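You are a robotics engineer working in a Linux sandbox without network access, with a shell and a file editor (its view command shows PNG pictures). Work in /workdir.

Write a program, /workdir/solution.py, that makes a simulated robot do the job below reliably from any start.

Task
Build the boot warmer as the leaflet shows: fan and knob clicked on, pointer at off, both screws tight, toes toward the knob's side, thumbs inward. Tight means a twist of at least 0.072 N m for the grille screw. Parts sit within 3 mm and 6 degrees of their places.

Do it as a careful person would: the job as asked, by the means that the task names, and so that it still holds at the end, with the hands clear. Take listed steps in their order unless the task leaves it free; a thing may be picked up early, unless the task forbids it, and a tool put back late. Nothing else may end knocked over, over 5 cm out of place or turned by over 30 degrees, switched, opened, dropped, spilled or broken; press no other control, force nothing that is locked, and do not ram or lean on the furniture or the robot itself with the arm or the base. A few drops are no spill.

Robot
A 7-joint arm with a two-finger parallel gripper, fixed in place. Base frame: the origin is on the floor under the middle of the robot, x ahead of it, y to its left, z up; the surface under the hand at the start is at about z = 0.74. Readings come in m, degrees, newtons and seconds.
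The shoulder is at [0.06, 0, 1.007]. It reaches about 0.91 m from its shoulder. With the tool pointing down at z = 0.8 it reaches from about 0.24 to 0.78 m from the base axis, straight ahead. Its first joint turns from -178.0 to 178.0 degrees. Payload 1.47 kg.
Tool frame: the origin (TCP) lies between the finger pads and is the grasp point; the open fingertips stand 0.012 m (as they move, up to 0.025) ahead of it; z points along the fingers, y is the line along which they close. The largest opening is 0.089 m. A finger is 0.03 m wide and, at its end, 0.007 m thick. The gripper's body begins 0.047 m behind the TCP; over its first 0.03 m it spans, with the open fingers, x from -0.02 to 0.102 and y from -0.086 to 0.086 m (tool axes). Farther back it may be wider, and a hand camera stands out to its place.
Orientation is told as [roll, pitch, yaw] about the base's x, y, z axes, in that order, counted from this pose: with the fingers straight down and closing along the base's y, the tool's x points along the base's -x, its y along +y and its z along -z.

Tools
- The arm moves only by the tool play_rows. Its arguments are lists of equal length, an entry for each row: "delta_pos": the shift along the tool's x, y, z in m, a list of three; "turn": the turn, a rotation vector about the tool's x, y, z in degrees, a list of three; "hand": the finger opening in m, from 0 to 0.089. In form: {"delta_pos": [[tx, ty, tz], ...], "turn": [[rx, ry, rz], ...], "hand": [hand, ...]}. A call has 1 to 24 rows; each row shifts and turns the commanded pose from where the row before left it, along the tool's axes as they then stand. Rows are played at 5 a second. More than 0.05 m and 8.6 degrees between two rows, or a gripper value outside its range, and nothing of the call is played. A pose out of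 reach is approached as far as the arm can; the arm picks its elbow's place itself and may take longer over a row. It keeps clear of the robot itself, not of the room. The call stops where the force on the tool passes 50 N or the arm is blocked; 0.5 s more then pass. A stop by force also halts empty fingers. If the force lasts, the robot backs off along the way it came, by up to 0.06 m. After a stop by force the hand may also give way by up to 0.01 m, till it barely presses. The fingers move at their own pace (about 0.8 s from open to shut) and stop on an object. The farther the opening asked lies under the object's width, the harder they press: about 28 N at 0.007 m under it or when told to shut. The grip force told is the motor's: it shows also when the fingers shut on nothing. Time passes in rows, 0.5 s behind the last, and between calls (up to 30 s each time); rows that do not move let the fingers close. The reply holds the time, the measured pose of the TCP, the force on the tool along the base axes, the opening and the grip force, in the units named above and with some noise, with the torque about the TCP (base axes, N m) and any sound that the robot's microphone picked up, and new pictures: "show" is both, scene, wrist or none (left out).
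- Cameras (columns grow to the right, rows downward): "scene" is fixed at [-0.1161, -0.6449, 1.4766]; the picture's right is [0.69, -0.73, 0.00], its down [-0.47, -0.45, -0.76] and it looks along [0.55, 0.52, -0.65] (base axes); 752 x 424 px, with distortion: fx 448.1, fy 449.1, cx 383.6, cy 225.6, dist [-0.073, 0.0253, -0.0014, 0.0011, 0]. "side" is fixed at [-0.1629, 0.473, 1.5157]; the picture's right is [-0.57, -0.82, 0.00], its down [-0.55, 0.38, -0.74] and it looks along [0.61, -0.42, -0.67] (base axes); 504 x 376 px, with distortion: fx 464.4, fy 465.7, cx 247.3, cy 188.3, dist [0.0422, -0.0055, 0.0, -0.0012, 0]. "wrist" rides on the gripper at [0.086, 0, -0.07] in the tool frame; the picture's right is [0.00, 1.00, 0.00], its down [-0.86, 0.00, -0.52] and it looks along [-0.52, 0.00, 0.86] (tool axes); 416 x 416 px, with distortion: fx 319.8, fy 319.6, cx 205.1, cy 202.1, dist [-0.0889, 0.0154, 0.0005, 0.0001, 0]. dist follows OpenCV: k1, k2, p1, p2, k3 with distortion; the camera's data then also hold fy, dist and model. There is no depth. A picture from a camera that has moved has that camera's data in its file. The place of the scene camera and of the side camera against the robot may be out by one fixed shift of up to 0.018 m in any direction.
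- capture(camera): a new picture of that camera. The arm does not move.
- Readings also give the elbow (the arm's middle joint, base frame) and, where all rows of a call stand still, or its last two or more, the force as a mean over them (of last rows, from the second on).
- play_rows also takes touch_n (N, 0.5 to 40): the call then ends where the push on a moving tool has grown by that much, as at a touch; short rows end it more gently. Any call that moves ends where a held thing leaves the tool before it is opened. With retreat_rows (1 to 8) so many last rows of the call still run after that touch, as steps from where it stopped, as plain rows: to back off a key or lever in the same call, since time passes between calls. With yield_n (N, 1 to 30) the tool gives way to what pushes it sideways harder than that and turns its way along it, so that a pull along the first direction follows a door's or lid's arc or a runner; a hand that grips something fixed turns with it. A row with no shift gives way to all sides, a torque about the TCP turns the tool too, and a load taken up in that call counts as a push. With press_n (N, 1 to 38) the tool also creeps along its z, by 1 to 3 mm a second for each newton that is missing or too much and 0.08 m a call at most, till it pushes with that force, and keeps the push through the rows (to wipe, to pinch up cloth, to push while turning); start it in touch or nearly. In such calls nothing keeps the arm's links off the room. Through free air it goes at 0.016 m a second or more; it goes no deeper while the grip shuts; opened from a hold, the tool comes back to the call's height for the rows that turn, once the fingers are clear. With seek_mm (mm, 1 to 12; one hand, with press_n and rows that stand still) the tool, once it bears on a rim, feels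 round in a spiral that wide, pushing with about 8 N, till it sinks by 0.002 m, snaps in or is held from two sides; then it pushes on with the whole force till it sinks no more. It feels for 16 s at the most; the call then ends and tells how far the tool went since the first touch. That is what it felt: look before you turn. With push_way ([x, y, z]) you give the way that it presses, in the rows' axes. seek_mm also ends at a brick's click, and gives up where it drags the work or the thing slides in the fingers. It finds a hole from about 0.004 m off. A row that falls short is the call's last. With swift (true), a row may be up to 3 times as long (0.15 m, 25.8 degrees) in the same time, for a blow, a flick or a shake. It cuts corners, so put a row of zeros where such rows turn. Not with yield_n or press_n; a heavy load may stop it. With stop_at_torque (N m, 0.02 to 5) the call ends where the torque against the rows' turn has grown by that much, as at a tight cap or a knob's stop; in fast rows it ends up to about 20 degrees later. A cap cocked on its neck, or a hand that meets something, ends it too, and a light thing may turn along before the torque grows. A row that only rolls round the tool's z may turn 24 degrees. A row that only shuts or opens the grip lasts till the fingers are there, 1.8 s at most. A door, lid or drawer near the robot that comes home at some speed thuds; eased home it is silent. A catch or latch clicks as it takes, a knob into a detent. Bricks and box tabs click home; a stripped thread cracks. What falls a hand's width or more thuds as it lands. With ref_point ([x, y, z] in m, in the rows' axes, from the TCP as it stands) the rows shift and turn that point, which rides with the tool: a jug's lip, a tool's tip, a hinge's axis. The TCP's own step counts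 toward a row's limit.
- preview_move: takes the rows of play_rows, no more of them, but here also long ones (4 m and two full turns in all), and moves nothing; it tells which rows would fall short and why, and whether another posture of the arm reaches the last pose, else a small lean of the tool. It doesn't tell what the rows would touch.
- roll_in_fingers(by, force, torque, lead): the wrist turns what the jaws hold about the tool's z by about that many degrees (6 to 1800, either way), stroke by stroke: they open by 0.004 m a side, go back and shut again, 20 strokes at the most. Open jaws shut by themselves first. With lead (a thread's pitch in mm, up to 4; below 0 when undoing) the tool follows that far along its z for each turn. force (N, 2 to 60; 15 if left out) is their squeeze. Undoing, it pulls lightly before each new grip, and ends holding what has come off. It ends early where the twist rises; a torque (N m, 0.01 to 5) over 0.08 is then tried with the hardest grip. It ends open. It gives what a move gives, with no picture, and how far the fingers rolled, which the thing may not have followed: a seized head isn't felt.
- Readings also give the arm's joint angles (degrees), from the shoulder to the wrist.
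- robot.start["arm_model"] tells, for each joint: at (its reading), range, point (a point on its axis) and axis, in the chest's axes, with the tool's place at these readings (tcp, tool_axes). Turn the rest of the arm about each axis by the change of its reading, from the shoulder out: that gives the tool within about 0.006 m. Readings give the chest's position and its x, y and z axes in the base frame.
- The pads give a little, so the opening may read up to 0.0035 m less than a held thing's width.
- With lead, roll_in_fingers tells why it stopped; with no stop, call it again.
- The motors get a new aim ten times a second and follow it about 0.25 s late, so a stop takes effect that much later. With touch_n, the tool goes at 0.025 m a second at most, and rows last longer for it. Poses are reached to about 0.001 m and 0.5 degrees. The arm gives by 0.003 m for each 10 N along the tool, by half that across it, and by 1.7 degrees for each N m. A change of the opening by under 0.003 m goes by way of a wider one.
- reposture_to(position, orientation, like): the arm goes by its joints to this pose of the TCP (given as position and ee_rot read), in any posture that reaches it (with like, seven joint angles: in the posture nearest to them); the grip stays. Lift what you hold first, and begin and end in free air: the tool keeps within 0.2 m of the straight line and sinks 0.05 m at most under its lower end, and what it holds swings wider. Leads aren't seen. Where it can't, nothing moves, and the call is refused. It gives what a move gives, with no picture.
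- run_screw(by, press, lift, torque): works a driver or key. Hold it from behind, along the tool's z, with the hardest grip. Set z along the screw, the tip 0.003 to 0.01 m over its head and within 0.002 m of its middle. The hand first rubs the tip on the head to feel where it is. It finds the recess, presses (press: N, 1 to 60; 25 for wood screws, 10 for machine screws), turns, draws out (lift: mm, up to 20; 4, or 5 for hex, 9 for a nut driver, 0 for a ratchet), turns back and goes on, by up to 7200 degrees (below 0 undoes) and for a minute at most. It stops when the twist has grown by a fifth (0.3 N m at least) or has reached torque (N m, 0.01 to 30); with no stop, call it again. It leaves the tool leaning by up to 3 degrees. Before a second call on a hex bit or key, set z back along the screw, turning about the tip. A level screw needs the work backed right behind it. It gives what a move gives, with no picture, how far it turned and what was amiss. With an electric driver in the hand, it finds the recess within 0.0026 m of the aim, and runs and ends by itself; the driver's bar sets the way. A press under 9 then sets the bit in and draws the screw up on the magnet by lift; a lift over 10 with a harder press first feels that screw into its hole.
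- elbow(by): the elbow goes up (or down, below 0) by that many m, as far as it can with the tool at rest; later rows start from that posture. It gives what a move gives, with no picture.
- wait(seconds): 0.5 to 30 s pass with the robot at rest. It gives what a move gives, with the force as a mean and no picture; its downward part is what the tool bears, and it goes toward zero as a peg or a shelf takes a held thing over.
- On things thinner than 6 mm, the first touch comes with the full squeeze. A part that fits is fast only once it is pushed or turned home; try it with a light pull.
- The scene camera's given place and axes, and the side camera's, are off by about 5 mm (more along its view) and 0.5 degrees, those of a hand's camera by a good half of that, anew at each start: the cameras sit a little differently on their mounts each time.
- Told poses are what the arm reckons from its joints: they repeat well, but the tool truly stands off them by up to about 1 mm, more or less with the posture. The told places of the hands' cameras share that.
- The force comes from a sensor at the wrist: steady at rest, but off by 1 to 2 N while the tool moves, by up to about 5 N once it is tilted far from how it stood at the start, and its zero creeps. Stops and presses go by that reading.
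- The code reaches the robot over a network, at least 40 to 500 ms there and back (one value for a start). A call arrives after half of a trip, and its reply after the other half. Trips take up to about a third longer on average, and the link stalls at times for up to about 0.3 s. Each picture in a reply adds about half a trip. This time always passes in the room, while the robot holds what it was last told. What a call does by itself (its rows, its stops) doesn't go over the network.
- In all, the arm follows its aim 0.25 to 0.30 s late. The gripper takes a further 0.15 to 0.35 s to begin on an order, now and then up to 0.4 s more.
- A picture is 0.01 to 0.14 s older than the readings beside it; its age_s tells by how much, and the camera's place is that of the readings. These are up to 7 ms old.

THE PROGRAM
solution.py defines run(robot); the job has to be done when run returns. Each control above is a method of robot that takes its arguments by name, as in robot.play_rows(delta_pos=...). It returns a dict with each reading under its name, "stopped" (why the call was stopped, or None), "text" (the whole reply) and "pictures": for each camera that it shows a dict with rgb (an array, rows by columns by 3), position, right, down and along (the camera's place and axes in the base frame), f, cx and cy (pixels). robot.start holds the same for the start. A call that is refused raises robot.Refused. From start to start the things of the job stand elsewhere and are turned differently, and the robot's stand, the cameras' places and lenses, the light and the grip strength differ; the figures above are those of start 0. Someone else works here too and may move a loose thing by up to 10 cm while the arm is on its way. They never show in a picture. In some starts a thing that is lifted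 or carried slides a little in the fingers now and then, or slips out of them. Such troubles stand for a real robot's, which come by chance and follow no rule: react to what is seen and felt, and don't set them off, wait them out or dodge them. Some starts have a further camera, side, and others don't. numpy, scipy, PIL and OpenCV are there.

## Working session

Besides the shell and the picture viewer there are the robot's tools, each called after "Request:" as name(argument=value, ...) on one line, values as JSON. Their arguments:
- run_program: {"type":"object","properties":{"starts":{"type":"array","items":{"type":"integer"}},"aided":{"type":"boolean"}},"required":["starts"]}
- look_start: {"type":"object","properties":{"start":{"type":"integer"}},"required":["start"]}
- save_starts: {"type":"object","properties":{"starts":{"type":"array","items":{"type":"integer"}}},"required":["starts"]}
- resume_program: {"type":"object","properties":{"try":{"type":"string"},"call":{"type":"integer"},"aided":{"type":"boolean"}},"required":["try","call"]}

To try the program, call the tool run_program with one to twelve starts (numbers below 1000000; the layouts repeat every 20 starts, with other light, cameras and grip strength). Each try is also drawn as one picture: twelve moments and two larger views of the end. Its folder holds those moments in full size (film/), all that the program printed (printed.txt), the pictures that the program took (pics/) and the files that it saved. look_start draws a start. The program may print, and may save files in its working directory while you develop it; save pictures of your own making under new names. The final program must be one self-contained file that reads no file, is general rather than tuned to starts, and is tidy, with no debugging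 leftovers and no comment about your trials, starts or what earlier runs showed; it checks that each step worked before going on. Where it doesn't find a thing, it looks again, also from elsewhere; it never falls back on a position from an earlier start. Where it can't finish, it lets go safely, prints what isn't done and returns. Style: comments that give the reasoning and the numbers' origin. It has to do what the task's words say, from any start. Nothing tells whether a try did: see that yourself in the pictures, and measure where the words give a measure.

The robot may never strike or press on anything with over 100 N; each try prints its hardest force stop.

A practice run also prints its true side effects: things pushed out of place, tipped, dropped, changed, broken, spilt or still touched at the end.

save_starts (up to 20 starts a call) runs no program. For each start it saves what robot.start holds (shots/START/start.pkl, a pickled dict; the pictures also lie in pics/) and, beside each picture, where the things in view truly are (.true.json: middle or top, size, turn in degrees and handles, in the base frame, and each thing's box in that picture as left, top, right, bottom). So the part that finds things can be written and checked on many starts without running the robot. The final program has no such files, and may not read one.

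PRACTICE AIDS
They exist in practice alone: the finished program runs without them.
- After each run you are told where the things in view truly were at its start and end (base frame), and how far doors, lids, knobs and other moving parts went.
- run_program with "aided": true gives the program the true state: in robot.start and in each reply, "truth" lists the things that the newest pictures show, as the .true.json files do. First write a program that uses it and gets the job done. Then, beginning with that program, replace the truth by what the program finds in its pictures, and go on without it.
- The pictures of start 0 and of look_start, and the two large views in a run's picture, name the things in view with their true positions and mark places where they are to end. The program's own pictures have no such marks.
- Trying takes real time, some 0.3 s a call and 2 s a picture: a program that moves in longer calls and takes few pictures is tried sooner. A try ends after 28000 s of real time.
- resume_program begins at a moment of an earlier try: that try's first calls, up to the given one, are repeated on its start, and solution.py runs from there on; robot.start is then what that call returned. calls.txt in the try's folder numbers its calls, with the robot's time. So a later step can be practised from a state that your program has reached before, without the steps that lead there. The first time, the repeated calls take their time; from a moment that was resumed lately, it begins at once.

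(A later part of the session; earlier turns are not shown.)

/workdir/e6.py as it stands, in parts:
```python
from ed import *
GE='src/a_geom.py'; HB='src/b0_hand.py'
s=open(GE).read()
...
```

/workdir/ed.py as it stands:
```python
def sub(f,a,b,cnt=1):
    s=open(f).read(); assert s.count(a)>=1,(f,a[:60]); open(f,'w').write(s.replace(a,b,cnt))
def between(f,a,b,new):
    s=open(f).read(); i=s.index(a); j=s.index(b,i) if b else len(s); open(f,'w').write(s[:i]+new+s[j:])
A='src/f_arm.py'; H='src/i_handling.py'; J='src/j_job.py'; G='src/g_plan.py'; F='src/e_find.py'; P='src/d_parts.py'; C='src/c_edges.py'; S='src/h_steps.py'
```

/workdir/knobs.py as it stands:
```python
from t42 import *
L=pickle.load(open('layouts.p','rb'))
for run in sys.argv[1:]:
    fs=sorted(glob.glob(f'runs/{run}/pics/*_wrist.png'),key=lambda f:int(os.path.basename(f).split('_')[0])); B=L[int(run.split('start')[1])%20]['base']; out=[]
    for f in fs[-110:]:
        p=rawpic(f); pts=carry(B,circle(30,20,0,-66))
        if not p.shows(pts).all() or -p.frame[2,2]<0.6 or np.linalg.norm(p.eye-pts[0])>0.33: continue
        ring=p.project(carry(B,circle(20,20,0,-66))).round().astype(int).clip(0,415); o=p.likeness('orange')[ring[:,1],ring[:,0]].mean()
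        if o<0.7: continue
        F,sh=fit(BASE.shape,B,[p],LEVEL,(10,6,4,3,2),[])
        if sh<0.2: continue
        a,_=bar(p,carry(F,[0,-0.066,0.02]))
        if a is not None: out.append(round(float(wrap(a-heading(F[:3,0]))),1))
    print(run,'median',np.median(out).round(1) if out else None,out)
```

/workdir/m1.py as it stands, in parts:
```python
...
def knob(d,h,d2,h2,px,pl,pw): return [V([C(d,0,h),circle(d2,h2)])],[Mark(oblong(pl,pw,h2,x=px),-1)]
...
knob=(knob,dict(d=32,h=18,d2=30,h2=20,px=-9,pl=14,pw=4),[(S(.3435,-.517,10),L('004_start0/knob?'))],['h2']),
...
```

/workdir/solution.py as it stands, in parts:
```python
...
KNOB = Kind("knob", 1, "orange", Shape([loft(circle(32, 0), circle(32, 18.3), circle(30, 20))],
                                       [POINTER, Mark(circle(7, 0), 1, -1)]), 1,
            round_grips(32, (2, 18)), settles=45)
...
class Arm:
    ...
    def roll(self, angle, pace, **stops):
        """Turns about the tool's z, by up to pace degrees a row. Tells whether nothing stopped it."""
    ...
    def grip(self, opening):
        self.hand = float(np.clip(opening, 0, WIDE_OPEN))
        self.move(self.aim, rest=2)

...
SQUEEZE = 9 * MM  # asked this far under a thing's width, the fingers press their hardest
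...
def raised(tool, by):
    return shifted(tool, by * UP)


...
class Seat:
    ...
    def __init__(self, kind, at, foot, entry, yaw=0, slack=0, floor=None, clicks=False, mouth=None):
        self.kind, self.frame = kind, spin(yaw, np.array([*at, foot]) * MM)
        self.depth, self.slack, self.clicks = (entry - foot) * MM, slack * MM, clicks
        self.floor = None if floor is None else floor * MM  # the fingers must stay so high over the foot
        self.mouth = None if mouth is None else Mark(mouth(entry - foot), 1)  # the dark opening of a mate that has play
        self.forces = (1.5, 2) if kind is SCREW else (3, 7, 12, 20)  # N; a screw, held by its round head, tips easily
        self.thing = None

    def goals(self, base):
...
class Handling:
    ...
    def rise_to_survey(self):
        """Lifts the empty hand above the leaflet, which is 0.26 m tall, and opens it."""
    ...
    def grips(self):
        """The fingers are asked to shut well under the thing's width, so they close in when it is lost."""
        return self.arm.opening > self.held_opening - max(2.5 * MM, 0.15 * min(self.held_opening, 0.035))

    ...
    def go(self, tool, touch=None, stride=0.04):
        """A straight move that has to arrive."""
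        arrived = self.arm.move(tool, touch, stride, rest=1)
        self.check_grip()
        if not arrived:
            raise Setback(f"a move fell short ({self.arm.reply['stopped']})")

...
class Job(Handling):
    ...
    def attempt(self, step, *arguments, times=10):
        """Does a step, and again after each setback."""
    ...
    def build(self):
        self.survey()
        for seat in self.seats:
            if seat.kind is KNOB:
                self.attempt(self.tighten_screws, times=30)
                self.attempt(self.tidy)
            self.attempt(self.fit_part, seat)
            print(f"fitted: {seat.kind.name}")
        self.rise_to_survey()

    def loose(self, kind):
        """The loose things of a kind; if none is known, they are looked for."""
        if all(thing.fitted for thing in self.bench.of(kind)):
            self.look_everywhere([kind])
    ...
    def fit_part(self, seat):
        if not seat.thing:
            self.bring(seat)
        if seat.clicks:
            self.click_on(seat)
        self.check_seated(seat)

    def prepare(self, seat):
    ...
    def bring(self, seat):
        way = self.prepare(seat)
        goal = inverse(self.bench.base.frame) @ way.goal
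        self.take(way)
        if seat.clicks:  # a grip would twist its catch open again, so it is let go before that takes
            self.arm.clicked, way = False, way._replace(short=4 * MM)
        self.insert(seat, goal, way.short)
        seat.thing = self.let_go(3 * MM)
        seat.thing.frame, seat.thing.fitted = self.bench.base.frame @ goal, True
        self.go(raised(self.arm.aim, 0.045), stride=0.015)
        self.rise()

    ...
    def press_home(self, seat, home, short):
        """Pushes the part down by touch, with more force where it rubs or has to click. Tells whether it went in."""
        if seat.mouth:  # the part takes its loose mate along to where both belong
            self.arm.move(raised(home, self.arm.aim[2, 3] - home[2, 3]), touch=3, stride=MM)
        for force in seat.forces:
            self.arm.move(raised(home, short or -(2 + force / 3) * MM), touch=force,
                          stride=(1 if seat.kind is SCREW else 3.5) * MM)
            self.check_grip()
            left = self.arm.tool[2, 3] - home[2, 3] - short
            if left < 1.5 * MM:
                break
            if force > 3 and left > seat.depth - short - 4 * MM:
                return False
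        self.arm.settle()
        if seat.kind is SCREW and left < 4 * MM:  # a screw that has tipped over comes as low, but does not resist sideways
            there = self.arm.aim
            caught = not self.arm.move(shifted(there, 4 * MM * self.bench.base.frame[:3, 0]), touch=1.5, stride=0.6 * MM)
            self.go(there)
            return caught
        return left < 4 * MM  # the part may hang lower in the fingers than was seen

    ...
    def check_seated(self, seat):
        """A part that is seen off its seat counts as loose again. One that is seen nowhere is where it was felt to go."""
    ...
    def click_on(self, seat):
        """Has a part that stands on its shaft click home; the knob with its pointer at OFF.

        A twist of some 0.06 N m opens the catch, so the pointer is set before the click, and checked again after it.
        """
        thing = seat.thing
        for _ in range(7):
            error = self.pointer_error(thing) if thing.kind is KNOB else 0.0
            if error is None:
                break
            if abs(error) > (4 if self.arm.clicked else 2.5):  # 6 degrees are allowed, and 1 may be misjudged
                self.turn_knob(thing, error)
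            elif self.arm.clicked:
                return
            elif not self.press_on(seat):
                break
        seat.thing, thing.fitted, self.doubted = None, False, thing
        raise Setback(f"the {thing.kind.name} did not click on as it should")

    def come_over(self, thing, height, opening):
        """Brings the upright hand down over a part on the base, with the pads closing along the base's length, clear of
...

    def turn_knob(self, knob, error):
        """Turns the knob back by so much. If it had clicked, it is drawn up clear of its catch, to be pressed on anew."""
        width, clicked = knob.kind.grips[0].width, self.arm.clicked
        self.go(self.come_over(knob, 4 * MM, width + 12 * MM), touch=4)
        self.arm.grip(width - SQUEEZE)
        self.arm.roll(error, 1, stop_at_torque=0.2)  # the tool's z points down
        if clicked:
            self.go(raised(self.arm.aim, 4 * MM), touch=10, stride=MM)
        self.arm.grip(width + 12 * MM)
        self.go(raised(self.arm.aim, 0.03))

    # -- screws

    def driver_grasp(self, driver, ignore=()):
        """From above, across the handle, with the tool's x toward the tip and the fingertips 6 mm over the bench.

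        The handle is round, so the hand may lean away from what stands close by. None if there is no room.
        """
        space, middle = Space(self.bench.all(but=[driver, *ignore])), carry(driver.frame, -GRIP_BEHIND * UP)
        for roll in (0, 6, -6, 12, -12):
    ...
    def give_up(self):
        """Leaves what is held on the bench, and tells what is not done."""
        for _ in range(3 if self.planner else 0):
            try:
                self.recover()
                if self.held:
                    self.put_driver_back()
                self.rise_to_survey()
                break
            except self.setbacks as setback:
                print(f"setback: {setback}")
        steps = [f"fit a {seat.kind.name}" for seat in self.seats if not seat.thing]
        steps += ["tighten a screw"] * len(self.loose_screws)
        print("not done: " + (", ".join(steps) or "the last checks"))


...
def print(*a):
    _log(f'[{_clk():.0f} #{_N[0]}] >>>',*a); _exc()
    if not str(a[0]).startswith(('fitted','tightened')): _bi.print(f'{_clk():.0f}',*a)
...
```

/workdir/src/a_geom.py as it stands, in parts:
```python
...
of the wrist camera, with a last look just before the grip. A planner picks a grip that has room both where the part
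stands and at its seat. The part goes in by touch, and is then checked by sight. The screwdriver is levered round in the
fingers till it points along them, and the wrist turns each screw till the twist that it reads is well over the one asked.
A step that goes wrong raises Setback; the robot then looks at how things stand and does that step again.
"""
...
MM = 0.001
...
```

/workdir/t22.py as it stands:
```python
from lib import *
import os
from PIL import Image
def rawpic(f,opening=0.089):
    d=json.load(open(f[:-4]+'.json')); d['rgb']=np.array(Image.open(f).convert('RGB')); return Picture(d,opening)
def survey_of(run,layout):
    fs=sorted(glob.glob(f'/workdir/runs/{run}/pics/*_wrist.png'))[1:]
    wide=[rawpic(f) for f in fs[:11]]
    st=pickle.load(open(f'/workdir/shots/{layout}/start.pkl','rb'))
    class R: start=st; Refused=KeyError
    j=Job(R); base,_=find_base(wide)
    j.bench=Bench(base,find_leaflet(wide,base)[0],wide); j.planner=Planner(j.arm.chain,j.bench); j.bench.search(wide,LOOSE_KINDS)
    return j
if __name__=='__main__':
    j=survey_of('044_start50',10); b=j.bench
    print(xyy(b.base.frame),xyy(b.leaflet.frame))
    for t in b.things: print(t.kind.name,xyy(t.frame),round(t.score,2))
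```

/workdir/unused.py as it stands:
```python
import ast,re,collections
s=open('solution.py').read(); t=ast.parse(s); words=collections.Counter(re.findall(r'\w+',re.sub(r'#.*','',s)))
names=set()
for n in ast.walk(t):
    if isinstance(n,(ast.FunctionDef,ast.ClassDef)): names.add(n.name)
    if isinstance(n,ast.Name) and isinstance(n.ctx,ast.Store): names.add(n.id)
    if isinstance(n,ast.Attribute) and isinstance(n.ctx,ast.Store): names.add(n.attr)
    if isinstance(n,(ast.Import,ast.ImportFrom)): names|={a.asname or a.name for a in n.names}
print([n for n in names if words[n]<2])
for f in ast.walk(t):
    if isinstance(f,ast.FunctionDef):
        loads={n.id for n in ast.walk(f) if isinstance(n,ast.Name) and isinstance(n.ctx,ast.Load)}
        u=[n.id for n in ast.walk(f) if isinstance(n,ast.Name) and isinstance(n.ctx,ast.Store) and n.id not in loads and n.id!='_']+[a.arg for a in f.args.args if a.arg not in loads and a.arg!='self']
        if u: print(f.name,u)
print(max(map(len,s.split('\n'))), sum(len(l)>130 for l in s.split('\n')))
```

```bash
cd /workdir && python3 - <<'EOF'
from ed import *
between(J,'    def turn_knob(self, knob, error):','    # -- screws','''    def turn_knob(self, knob, error):
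        width = knob.kind.grips[0].width
        self.go(self.come_over(knob, 4 * MM, width + 12 * MM), touch=4)
        self.arm.grip(width - SQUEEZE)
        self.arm.roll(error, 1, stop_at_torque=0.2)  # the tool's z points down, so this turns it back
        self.arm.grip(width + 12 * MM)
        self.go(raised(self.arm.aim, 0.03))

''')
sub(J,'''        if not seat.thing:
            self.bring(seat)
        if seat.clicks:
            self.click_on(seat)
        self.check_seated(seat)
''','''        seat.done = False
        if not seat.thing:
            self.bring(seat)
        if seat.clicks:
            self.click_on(seat)
        self.check_seated(seat)
        seat.done = True
''')
sub(J,'''            print(f"fitted: {seat.kind.name}")
        self.rise_to_survey()
''','''            print(f"fitted: {seat.kind.name}")
        if not self.arm.clicked:
            print("setback: the knob was heard to come loose")
            self.attempt(self.fit_part, next(seat for seat in self.seats if seat.kind is KNOB))
        self.rise_to_survey()
''')
sub(J,'for seat in self.seats if not seat.thing]','for seat in self.seats if not seat.done]')
sub(J,"# 6 degrees are allowed, and 1 may be misjudged","# 6 degrees are allowed, and up to 2 may be misjudged")
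sub(J,"# a grip would twist its catch open again, so it is let go before that takes","# a grip can twist a catch open again, so the part is let go above its catch, which is 2 mm deep")
sub(J,"with more force where it rubs or has to click.","with more force where it rubs.")
sub(S,'''        self.thing = None
''','''        self.thing, self.done = None, False
''')
sub('src/a_geom.py','''The part goes in by touch, and is then checked by sight. The screwdriver is levered round in the
fingers till it points along them, and the wrist turns each screw till the twist that it reads is well over the one asked.
''','''The part goes in by touch, and is then checked by sight. Fan and knob are pressed on till they
are heard to click. The screwdriver is levered round in the fingers till it points along them, and the wrist turns each
screw till the twist that it reads is well over the one asked.
''')
EOF
python3 build.py final && cp solution.py sol_v48.py && python3 unused.py | head; awk 'length>130' solution.py | cut -c1-150; diff sol_v47.py solution.py | grep '^[<>]' | cut -c1-140; python3 -c "import solution"
```

```text
2632 lines
[]
edges ['eye', 'spacing']
edges ['eye']
edges ['eye', 'spacing']
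130 0
< stands and at its seat. The part goes in by touch, and is then checked by sight. The screwdriver is levered round in the
< fingers till it points along them, and the wrist turns each screw till the twist that it reads is well over the one asked.
> stands and at its seat. The part goes in by touch, and is then checked by sight. Fan and knob are pressed on till they
> are heard to click. The screwdriver is levered round in the fingers till it points along them, and the wrist turns each
> screw till the twist that it reads is well over the one asked.
< # The knob's pointer is the white bar toward its -x.
> POINTER = Mark(oblong(14, 4, 20, x=-8.8), -1)  # the white bar on the knob, toward its -x
<                                        [Mark(oblong(14, 4, 20, x=-8.8), -1), Mark(circle(7, 0), 1, -1)]), 1,
>                                        [POINTER, Mark(circle(7, 0), 1, -1)]), 1,
>         self.clicked = False  # a catch snaps as it takes and pops as it lets go; this tells which was heard last
<         self.heard = ""
> 
>     def listen(self, reply):
>         for line in reply["text"].split("\n"):
>             if line.startswith("heard") and ("snap" in line or "pop" in line):
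>                 self.clicked = line.rfind("snap") > line.rfind("pop")
>         return reply
<         self.reply, self.swinging = reply, False
>         self.reply, self.swinging = self.listen(reply), False
<         picture = Picture(self.robot.capture(camera="wrist")["pictures"]["wrist"], self.opening)
>         picture = Picture(self.listen(self.robot.capture(camera="wrist"))["pictures"]["wrist"], self.opening)
<         self.heard += "".join(line for line in self.reply["text"].split("\n") if line.startswith("heard"))
<         self.thing = None
>         self.thing, self.done = None, False
>         if not self.arm.clicked:
>             print("setback: the knob was heard to come loose")
>             self.attempt(self.fit_part, next(seat for seat in self.seats if seat.kind is KNOB))
>         seat.done = False
>         if seat.clicks:
>             self.click_on(seat)
>         seat.done = True
>         if seat.clicks:  # a grip can twist a catch open again, so the part is let go above its catch, which is 2 mm deep
>             self.arm.clicked, way = False, way._replace(short=4 * MM)
<         """Pushes the part down by touch, with more force where it rubs or has to click. Tells whether it went in."""
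>         """Pushes the part down by touch, with more force where it rubs. Tells whether it went in."""
<         self.arm.heard = ""
<             if "snap" in self.arm.heard if seat.clicks else left < 1.5 * MM:
>             if left < 1.5 * MM:
<         if seat.clicks:  # where the sound was missed, a light pull does not lift the part
<             return "snap" in self.arm.heard \
<                 or left < 2.5 * MM and not self.arm.move(raised(self.arm.aim, 5 * MM), touch=4, stride=MM)
>     # -- fan and knob
> 
>     def click_on(self, seat):
>         """Has a part that stands on its shaft click home; the knob with its pointer at OFF.
> 
>         A twist of some 0.06 N m opens the catch, so the pointer is set before the click, and checked again after it.
>         """
>         thing = seat.thing
>         for _ in range(7):
>             error = self.pointer_error(thing) if thing.kind is KNOB else 0.0
>             if error is None:
>                 break
>             if abs(error) > (4 if self.arm.clicked else 2.5):  # 6 degrees are allowed, and up to 2 may be misjudged
>                 self.turn_knob(thing, error)
>             elif self.arm.clicked:
>                 return
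>             elif not self.press_on(seat):
>                 break
>         seat.thing, thing.fitted, self.doubted = None, False, thing
>         raise Setback(f"the {thing.kind.name} did not click on as it should")
> 
>     def come_over(self, thing, height, opening):
>         """Brings the upright hand down over a part on the base, with the pads closing along the base's length, clear of
>         the grille. Gives the pose, 30 mm lower, in which the fingertips are so high over the part's foot."""
>         tool = pose(thing.frame[:3, 3] + height * UP, tool_axes(heading(self.bench.base.frame[:3, 1])))
>         tool = raised(tool, tip_depth(opening))
>         self.rise()
>         self.arm.grip(opening)
>         self.travel(raised(tool, 0.03))
>         self.go(raised(tool, 0.03))
>         return tool
> 
>     def press_on(self, seat):
>         """Pushes on a part's top with the shut fingertips, harder each time. Tells whether it clicked."""
>         home = self.come_over(seat.thing, seat.kind.shape.corners[:, 2].max(), 0)
>         self.go(raised(home, 0.012))
>         for force in seat.forces:
>             if not self.arm.clicked:
>                 self.arm.move(raised(home, -(2 + force / 3) * MM), touch=force, stride=1.5 * MM)
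>         clicked = self.arm.clicked
>         self.go(raised(self.arm.aim, 0.03))
>         return clicked
> 
>     def pointer_error(self, knob):
>         """By how many degrees the pointer of the knob on its shaft is seen to be turned from OFF, or None."""
>         for picture in self.side_views(knob.middle, (0.15, 0.2), (15, 0), [knob]):
>             self.check_base(picture, (6, 4, 3, 2))
>             found, share = max((fit(POINTER, knob.frame @ spin(turn, UP * height * MM), [picture], LEVEL, (4, 3, 2))
>                                 for turn in range(0, 360, 10) for height in (0, 3)), key=lambda found: found[1])
>             if share > 0.6:
>                 return heading((inverse(knob.frame) @ found)[:3, 0])
>         return None
> 
>     def turn_knob(self, knob, error):
>         width = knob.kind.grips[0].width
>         self.go(self.come_over(knob, 4 * MM, width + 12 * MM), touch=4)
>         self.arm.grip(width - SQUEEZE)
>         self.arm.roll(error, 1, stop_at_torque=0.2)  # the tool's z points down, so this turns it back
>         self.arm.grip(width + 12 * MM)
>         self.go(raised(self.arm.aim, 0.03))
> 
<         steps = [f"fit a {seat.kind.name}" for seat in self.seats if not seat.thing]
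>         steps = [f"fit a {seat.kind.name}" for seat in self.seats if not seat.done]
```

Request:
run_program(starts=[66,67,68,69])

```text
start 66: the program ran to its end; ended at 1551 s after 973 calls; force stops 0; side effects: none; picture: runs/053_start66/film.png
truly, at the start (base frame, m): filter pad middle [0.332, -0.613, 0.748], turned -144.0 degrees; fan grille middle [0.562, -0.414, 0.752], turned -105.0 degrees; scent pod middle [0.309, -0.124, 0.758], turned -67.0 degrees; boot tube middle [0.452, 0.275, 0.795], turned -81.0 degrees; drip collar middle [0.312, 0.064, 0.746], turned 30.0 degrees; boot nozzle middle [0.662, -0.09, 0.77], turned 179.0 degrees; glove tube middle [0.531, 0.247, 0.772], turned 94.0 degrees; glove nozzle middle [0.505, -0.548, 0.775], turned -174.0 degrees; scent pod middle [0.292, 0.227, 0.758], turned 109.0 degrees; boot tube middle [0.43, 0.068, 0.795], turned 85.0 degrees; drip collar middle [0.604, 0.107, 0.746], turned 98.0 degrees; boot nozzle middle [0.392, 0.192, 0.77], turned -107.0 degrees; glove tube middle [0.645, -0.004, 0.772], turned 67.0 degrees; glove nozzle middle [0.601, -0.527, 0.775], turned -57.0 degrees; fan wheel middle [0.498, -0.325, 0.752], turned 8.0 degrees; timer knob middle [0.415, -0.574, 0.75], turned -116.0 degrees
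truly, at the end (base frame, m): filter pad middle [0.529, -0.15, 0.795], turned 180.0 degrees; fan grille middle [0.529, -0.15, 0.807], turned -90.0 degrees; scent pod middle [0.565, -0.242, 0.782], turned -90.0 degrees; boot tube middle [0.565, -0.058, 0.831], turned -91.0 degrees; drip collar middle [0.564, -0.242, 0.801], turned -91.0 degrees; boot nozzle middle [0.548, -0.242, 0.897], turned -91.0 degrees; glove tube middle [0.474, -0.058, 0.805], turned -90.0 degrees; glove nozzle middle [0.475, -0.063, 0.857], turned -90.0 degrees; scent pod middle [0.565, -0.058, 0.782], turned 89.0 degrees; boot tube middle [0.565, -0.242, 0.831], turned 89.0 degrees; drip collar middle [0.565, -0.058, 0.801], turned -91.0 degrees; boot nozzle middle [0.55, -0.057, 0.897], turned -91.0 degrees; glove tube middle [0.474, -0.241, 0.805], turned -90.0 degrees; glove nozzle middle [0.474, -0.235, 0.857], turned 90.0 degrees; fan wheel middle [0.529, -0.15, 0.772], turned -1.0 degrees; grille screw middle [0.573, -0.15, 0.793], turned -116.0 degrees
fitted: fan wheel
fitted: filter pad
fitted: grille
fitted: screw
fitted: screw
tightened: screw
tightened: screw
fitted: knob
fitted: scent pod
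fitted: scent pod
fitted: boot tube
fitted: boot tube
fitted: drip collar
fitted: drip collar
fitted: boot nozzle
fitted: boot nozzle
fitted: glove tube
fitted: glove tube
fitted: glove nozzle
fitted: glove nozzle

start 67: the program ran to its end; ended at 1584 s after 980 calls; force stops 0; side effects: none; picture: runs/053_start67/film.png
truly, at the start (base frame, m): filter pad middle [0.523, 0.096, 0.748], turned -155.0 degrees; fan grille middle [0.605, 0.247, 0.752], turned 116.0 degrees; scent pod middle [0.153, 0.453, 0.758], turned 81.0 degrees; boot tube middle [0.347, 0.631, 0.795], turned 106.0 degrees; drip collar middle [0.222, 0.49, 0.746], turned -27.0 degrees; boot nozzle middle [0.264, 0.348, 0.77], turned 59.0 degrees; glove tube middle [0.084, 0.559, 0.772], turned 43.0 degrees; glove nozzle middle [0.781, -0.044, 0.775], turned 44.0 degrees; scent pod middle [0.125, 0.598, 0.758], turned -68.0 degrees; boot tube middle [0.324, 0.557, 0.795], turned 20.0 degrees; drip collar middle [0.267, 0.769, 0.746], turned -101.0 degrees; boot nozzle middle [0.387, 0.713, 0.77], turned -18.0 degrees; glove tube middle [0.256, 0.628, 0.772], turned -26.0 degrees; glove nozzle middle [0.698, 0.387, 0.775], turned -139.0 degrees; fan wheel middle [0.657, 0.006, 0.752], turned -164.0 degrees; grille screw middle [0.663, 0.163, 0.75], turned -134.0 degrees
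truly, at the end (base frame, m): filter pad middle [0.48, 0.409, 0.795], turned 135.0 degrees; fan grille middle [0.48, 0.41, 0.807], turned 135.0 degrees; scent pod middle [0.441, 0.5, 0.782], turned -46.0 degrees; boot tube middle [0.57, 0.37, 0.831], turned -45.0 degrees; drip collar middle [0.44, 0.501, 0.801], turned 135.0 degrees; boot nozzle middle [0.429, 0.488, 0.897], turned -45.0 degrees; glove tube middle [0.376, 0.436, 0.805], turned 134.0 degrees; glove nozzle middle [0.38, 0.433, 0.857], turned -46.0 degrees; scent pod middle [0.57, 0.37, 0.782], turned -45.0 degrees; boot tube middle [0.441, 0.5, 0.831], turned -45.0 degrees; drip collar middle [0.571, 0.369, 0.801], turned 135.0 degrees; boot nozzle middle [0.559, 0.359, 0.897], turned -45.0 degrees; glove tube middle [0.506, 0.306, 0.805], turned -45.0 degrees; glove nozzle middle [0.502, 0.309, 0.857], turned 135.0 degrees; fan wheel middle [0.48, 0.409, 0.772], turned 134.0 degrees; timer knob middle [0.423, 0.353, 0.805], turned -46.0 degrees
fitted: fan wheel
fitted: filter pad
fitted: grille
fitted: screw
fitted: screw
tightened: screw
tightened: screw
fitted: knob
setback: the fingers did not close on the scent pod as they should
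fitted: scent pod
fitted: scent pod
fitted: boot tube
fitted: boot tube
fitted: drip collar
fitted: drip collar
fitted: boot nozzle
fitted: boot nozzle
fitted: glove tube
fitted: glove tube
fitted: glove nozzle
fitted: glove nozzle

start 68: the program ran to its end; ended at 1671 s after 1064 calls; force stops 0; side effects: none; picture: runs/053_start68/film.png
truly, at the start (base frame, m): filter pad middle [0.444, 0.081, 0.748], turned -112.0 degrees; fan grille middle [0.65, 0.268, 0.752], turned 95.0 degrees; scent pod middle [0.103, 0.397, 0.758], turned -113.0 degrees; boot tube middle [0.155, 0.447, 0.795], turned -113.0 degrees; drip collar middle [0.404, 0.702, 0.746], turned 89.0 degrees; boot nozzle middle [0.109, 0.575, 0.77], turned -17.0 degrees; glove tube middle [0.172, 0.536, 0.772], turned 51.0 degrees; glove nozzle middle [0.714, 0.161, 0.775], turned -169.0 degrees; scent pod middle [0.23, 0.5, 0.758], turned 145.0 degrees; boot tube middle [0.21, 0.625, 0.795], turned -39.0 degrees; drip collar middle [0.185, 0.74, 0.746], turned 4.0 degrees; boot nozzle middle [0.299, 0.544, 0.77], turned 116.0 degrees; glove tube middle [0.05, 0.468, 0.772], turned -22.0 degrees; glove nozzle middle [0.838, 0.133, 0.775], turned -118.0 degrees; fan wheel middle [0.738, 0.063, 0.752], turned 114.0 degrees; grille screw middle [0.644, 0.139, 0.75], turned 66.0 degrees
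truly, at the end (base frame, m): filter pad middle [0.444, 0.373, 0.795], turned -135.0 degrees; fan grille middle [0.445, 0.374, 0.807], turned 134.0 degrees; scent pod middle [0.534, 0.334, 0.782], turned 135.0 degrees; boot tube middle [0.405, 0.464, 0.831], turned 134.0 degrees; drip collar middle [0.535, 0.333, 0.801], turned -45.0 degrees; boot nozzle middle [0.394, 0.453, 0.897], turned -46.0 degrees; glove tube middle [0.341, 0.4, 0.805], turned 135.0 degrees; glove nozzle middle [0.345, 0.396, 0.857], turned -45.0 degrees; scent pod middle [0.405, 0.464, 0.782], turned 134.0 degrees; boot tube middle [0.535, 0.333, 0.831], turned -45.0 degrees; drip collar middle [0.404, 0.464, 0.801], turned -45.0 degrees; boot nozzle middle [0.524, 0.322, 0.897], turned -45.0 degrees; glove tube middle [0.471, 0.27, 0.805], turned 135.0 degrees; glove nozzle middle [0.467, 0.273, 0.857], turned 135.0 degrees; fan wheel middle [0.444, 0.374, 0.772], turned 105.0 degrees; grille screw middle [0.413, 0.343, 0.793], turned 2.0 degrees
fitted: fan wheel
fitted: filter pad
fitted: grille
fitted: screw
fitted: screw
tightened: screw
tightened: screw
setback: the fingers did not close on the knob as they should
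fitted: knob
fitted: scent pod
fitted: scent pod
fitted: boot tube
fitted: boot tube
fitted: drip collar
fitted: drip collar
fitted: boot nozzle
fitted: boot nozzle
fitted: glove tube
fitted: glove tube
fitted: glove nozzle
fitted: glove nozzle

start 69: the program ran to its end; ended at 1854 s after 1050 calls; force stops 0; side effects: none; picture: runs/053_start69/film.png
truly, at the start (base frame, m): filter pad middle [0.436, -0.279, 0.748], turned -100.0 degrees; fan grille middle [0.602, -0.26, 0.752], turned 68.0 degrees; scent pod middle [0.665, 0.052, 0.758], turned -47.0 degrees; boot tube middle [0.565, 0.169, 0.795], turned -28.0 degrees; drip collar middle [0.367, 0.133, 0.746], turned 31.0 degrees; boot nozzle middle [0.417, 0.405, 0.77], turned 16.0 degrees; glove tube middle [0.496, 0.125, 0.772], turned -149.0 degrees; glove nozzle middle [0.506, -0.468, 0.775], turned 103.0 degrees; scent pod middle [0.407, 0.261, 0.758], turned -45.0 degrees; boot tube middle [0.532, 0.265, 0.795], turned 18.0 degrees; drip collar middle [0.317, 0.26, 0.746], turned 152.0 degrees; boot nozzle middle [0.689, 0.284, 0.77], turned -119.0 degrees; glove tube middle [0.47, 0.252, 0.772], turned 16.0 degrees; glove nozzle middle [0.657, -0.431, 0.775], turned 43.0 degrees; fan wheel middle [0.33, -0.249, 0.752], turned -90.0 degrees; grille screw middle [0.518, -0.31, 0.75], turned 172.0 degrees
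truly, at the end (base frame, m): filter pad middle [0.528, -0.052, 0.795], turned 180.0 degrees; fan grille middle [0.528, -0.052, 0.807], turned 90.0 degrees; scent pod middle [0.564, 0.04, 0.782], turned -90.0 degrees; boot tube middle [0.564, 0.04, 0.831], turned -90.0 degrees; drip collar middle [0.563, -0.144, 0.801], turned -90.0 degrees; boot nozzle middle [0.548, 0.04, 0.897], turned -90.0 degrees; glove tube middle [0.473, -0.143, 0.805], turned -90.0 degrees; glove nozzle middle [0.474, 0.035, 0.857], turned -90.0 degrees; scent pod middle [0.563, -0.144, 0.782], turned 90.0 degrees; boot tube middle [0.564, -0.144, 0.831], turned -90.0 degrees; drip collar middle [0.565, 0.041, 0.801], turned -89.0 degrees; boot nozzle middle [0.548, -0.144, 0.897], turned -90.0 degrees; glove tube middle [0.474, 0.041, 0.805], turned 90.0 degrees; glove nozzle middle [0.473, -0.137, 0.857], turned 90.0 degrees; fan wheel middle [0.528, -0.051, 0.772], turned -119.0 degrees; grille screw middle [0.484, -0.051, 0.793], turned 33.0 degrees
fitted: fan wheel
fitted: filter pad
fitted: grille
fitted: screw
fitted: screw
tightened: screw
tightened: screw
fitted: knob
setback: the fingers did not close on the scent pod as they should
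fitted: scent pod
setback: the fingers did not close on the scent pod as they should
fitted: scent pod
fitted: boot tube
fitted: boot tube
fitted: drip collar
fitted: drip collar
fitted: boot nozzle
fitted: boot nozzle
fitted: glove tube
fitted: glove tube
fitted: glove nozzle
fitted: glove nozzle
```

```bash
cd /workdir && python3 knobs.py 053_start66 053_start67 053_start68 053_start69; python3 ends.py 053_start66 053_start67 053_start68 053_start69
```

```text
053_start66 median -1.6 [-1.6, -2.3, -2.0, -1.4, 0.6, -2.7, -0.8, -1.6, -1.7, -0.5]
053_start67 median -0.6 [-0.6, -2.3, 3.6, -2.7, -1.3, 0.1, 2.2]
053_start68 median -0.1 [-0.1, 0.2, -5.7, -0.1, 1.2, -0.9, -0.7, -0.1, -0.0]
053_start69 median 0.0 [0.3, 0.0, -0.5, -1.4, -0.0, 1.9, 0.6]
```

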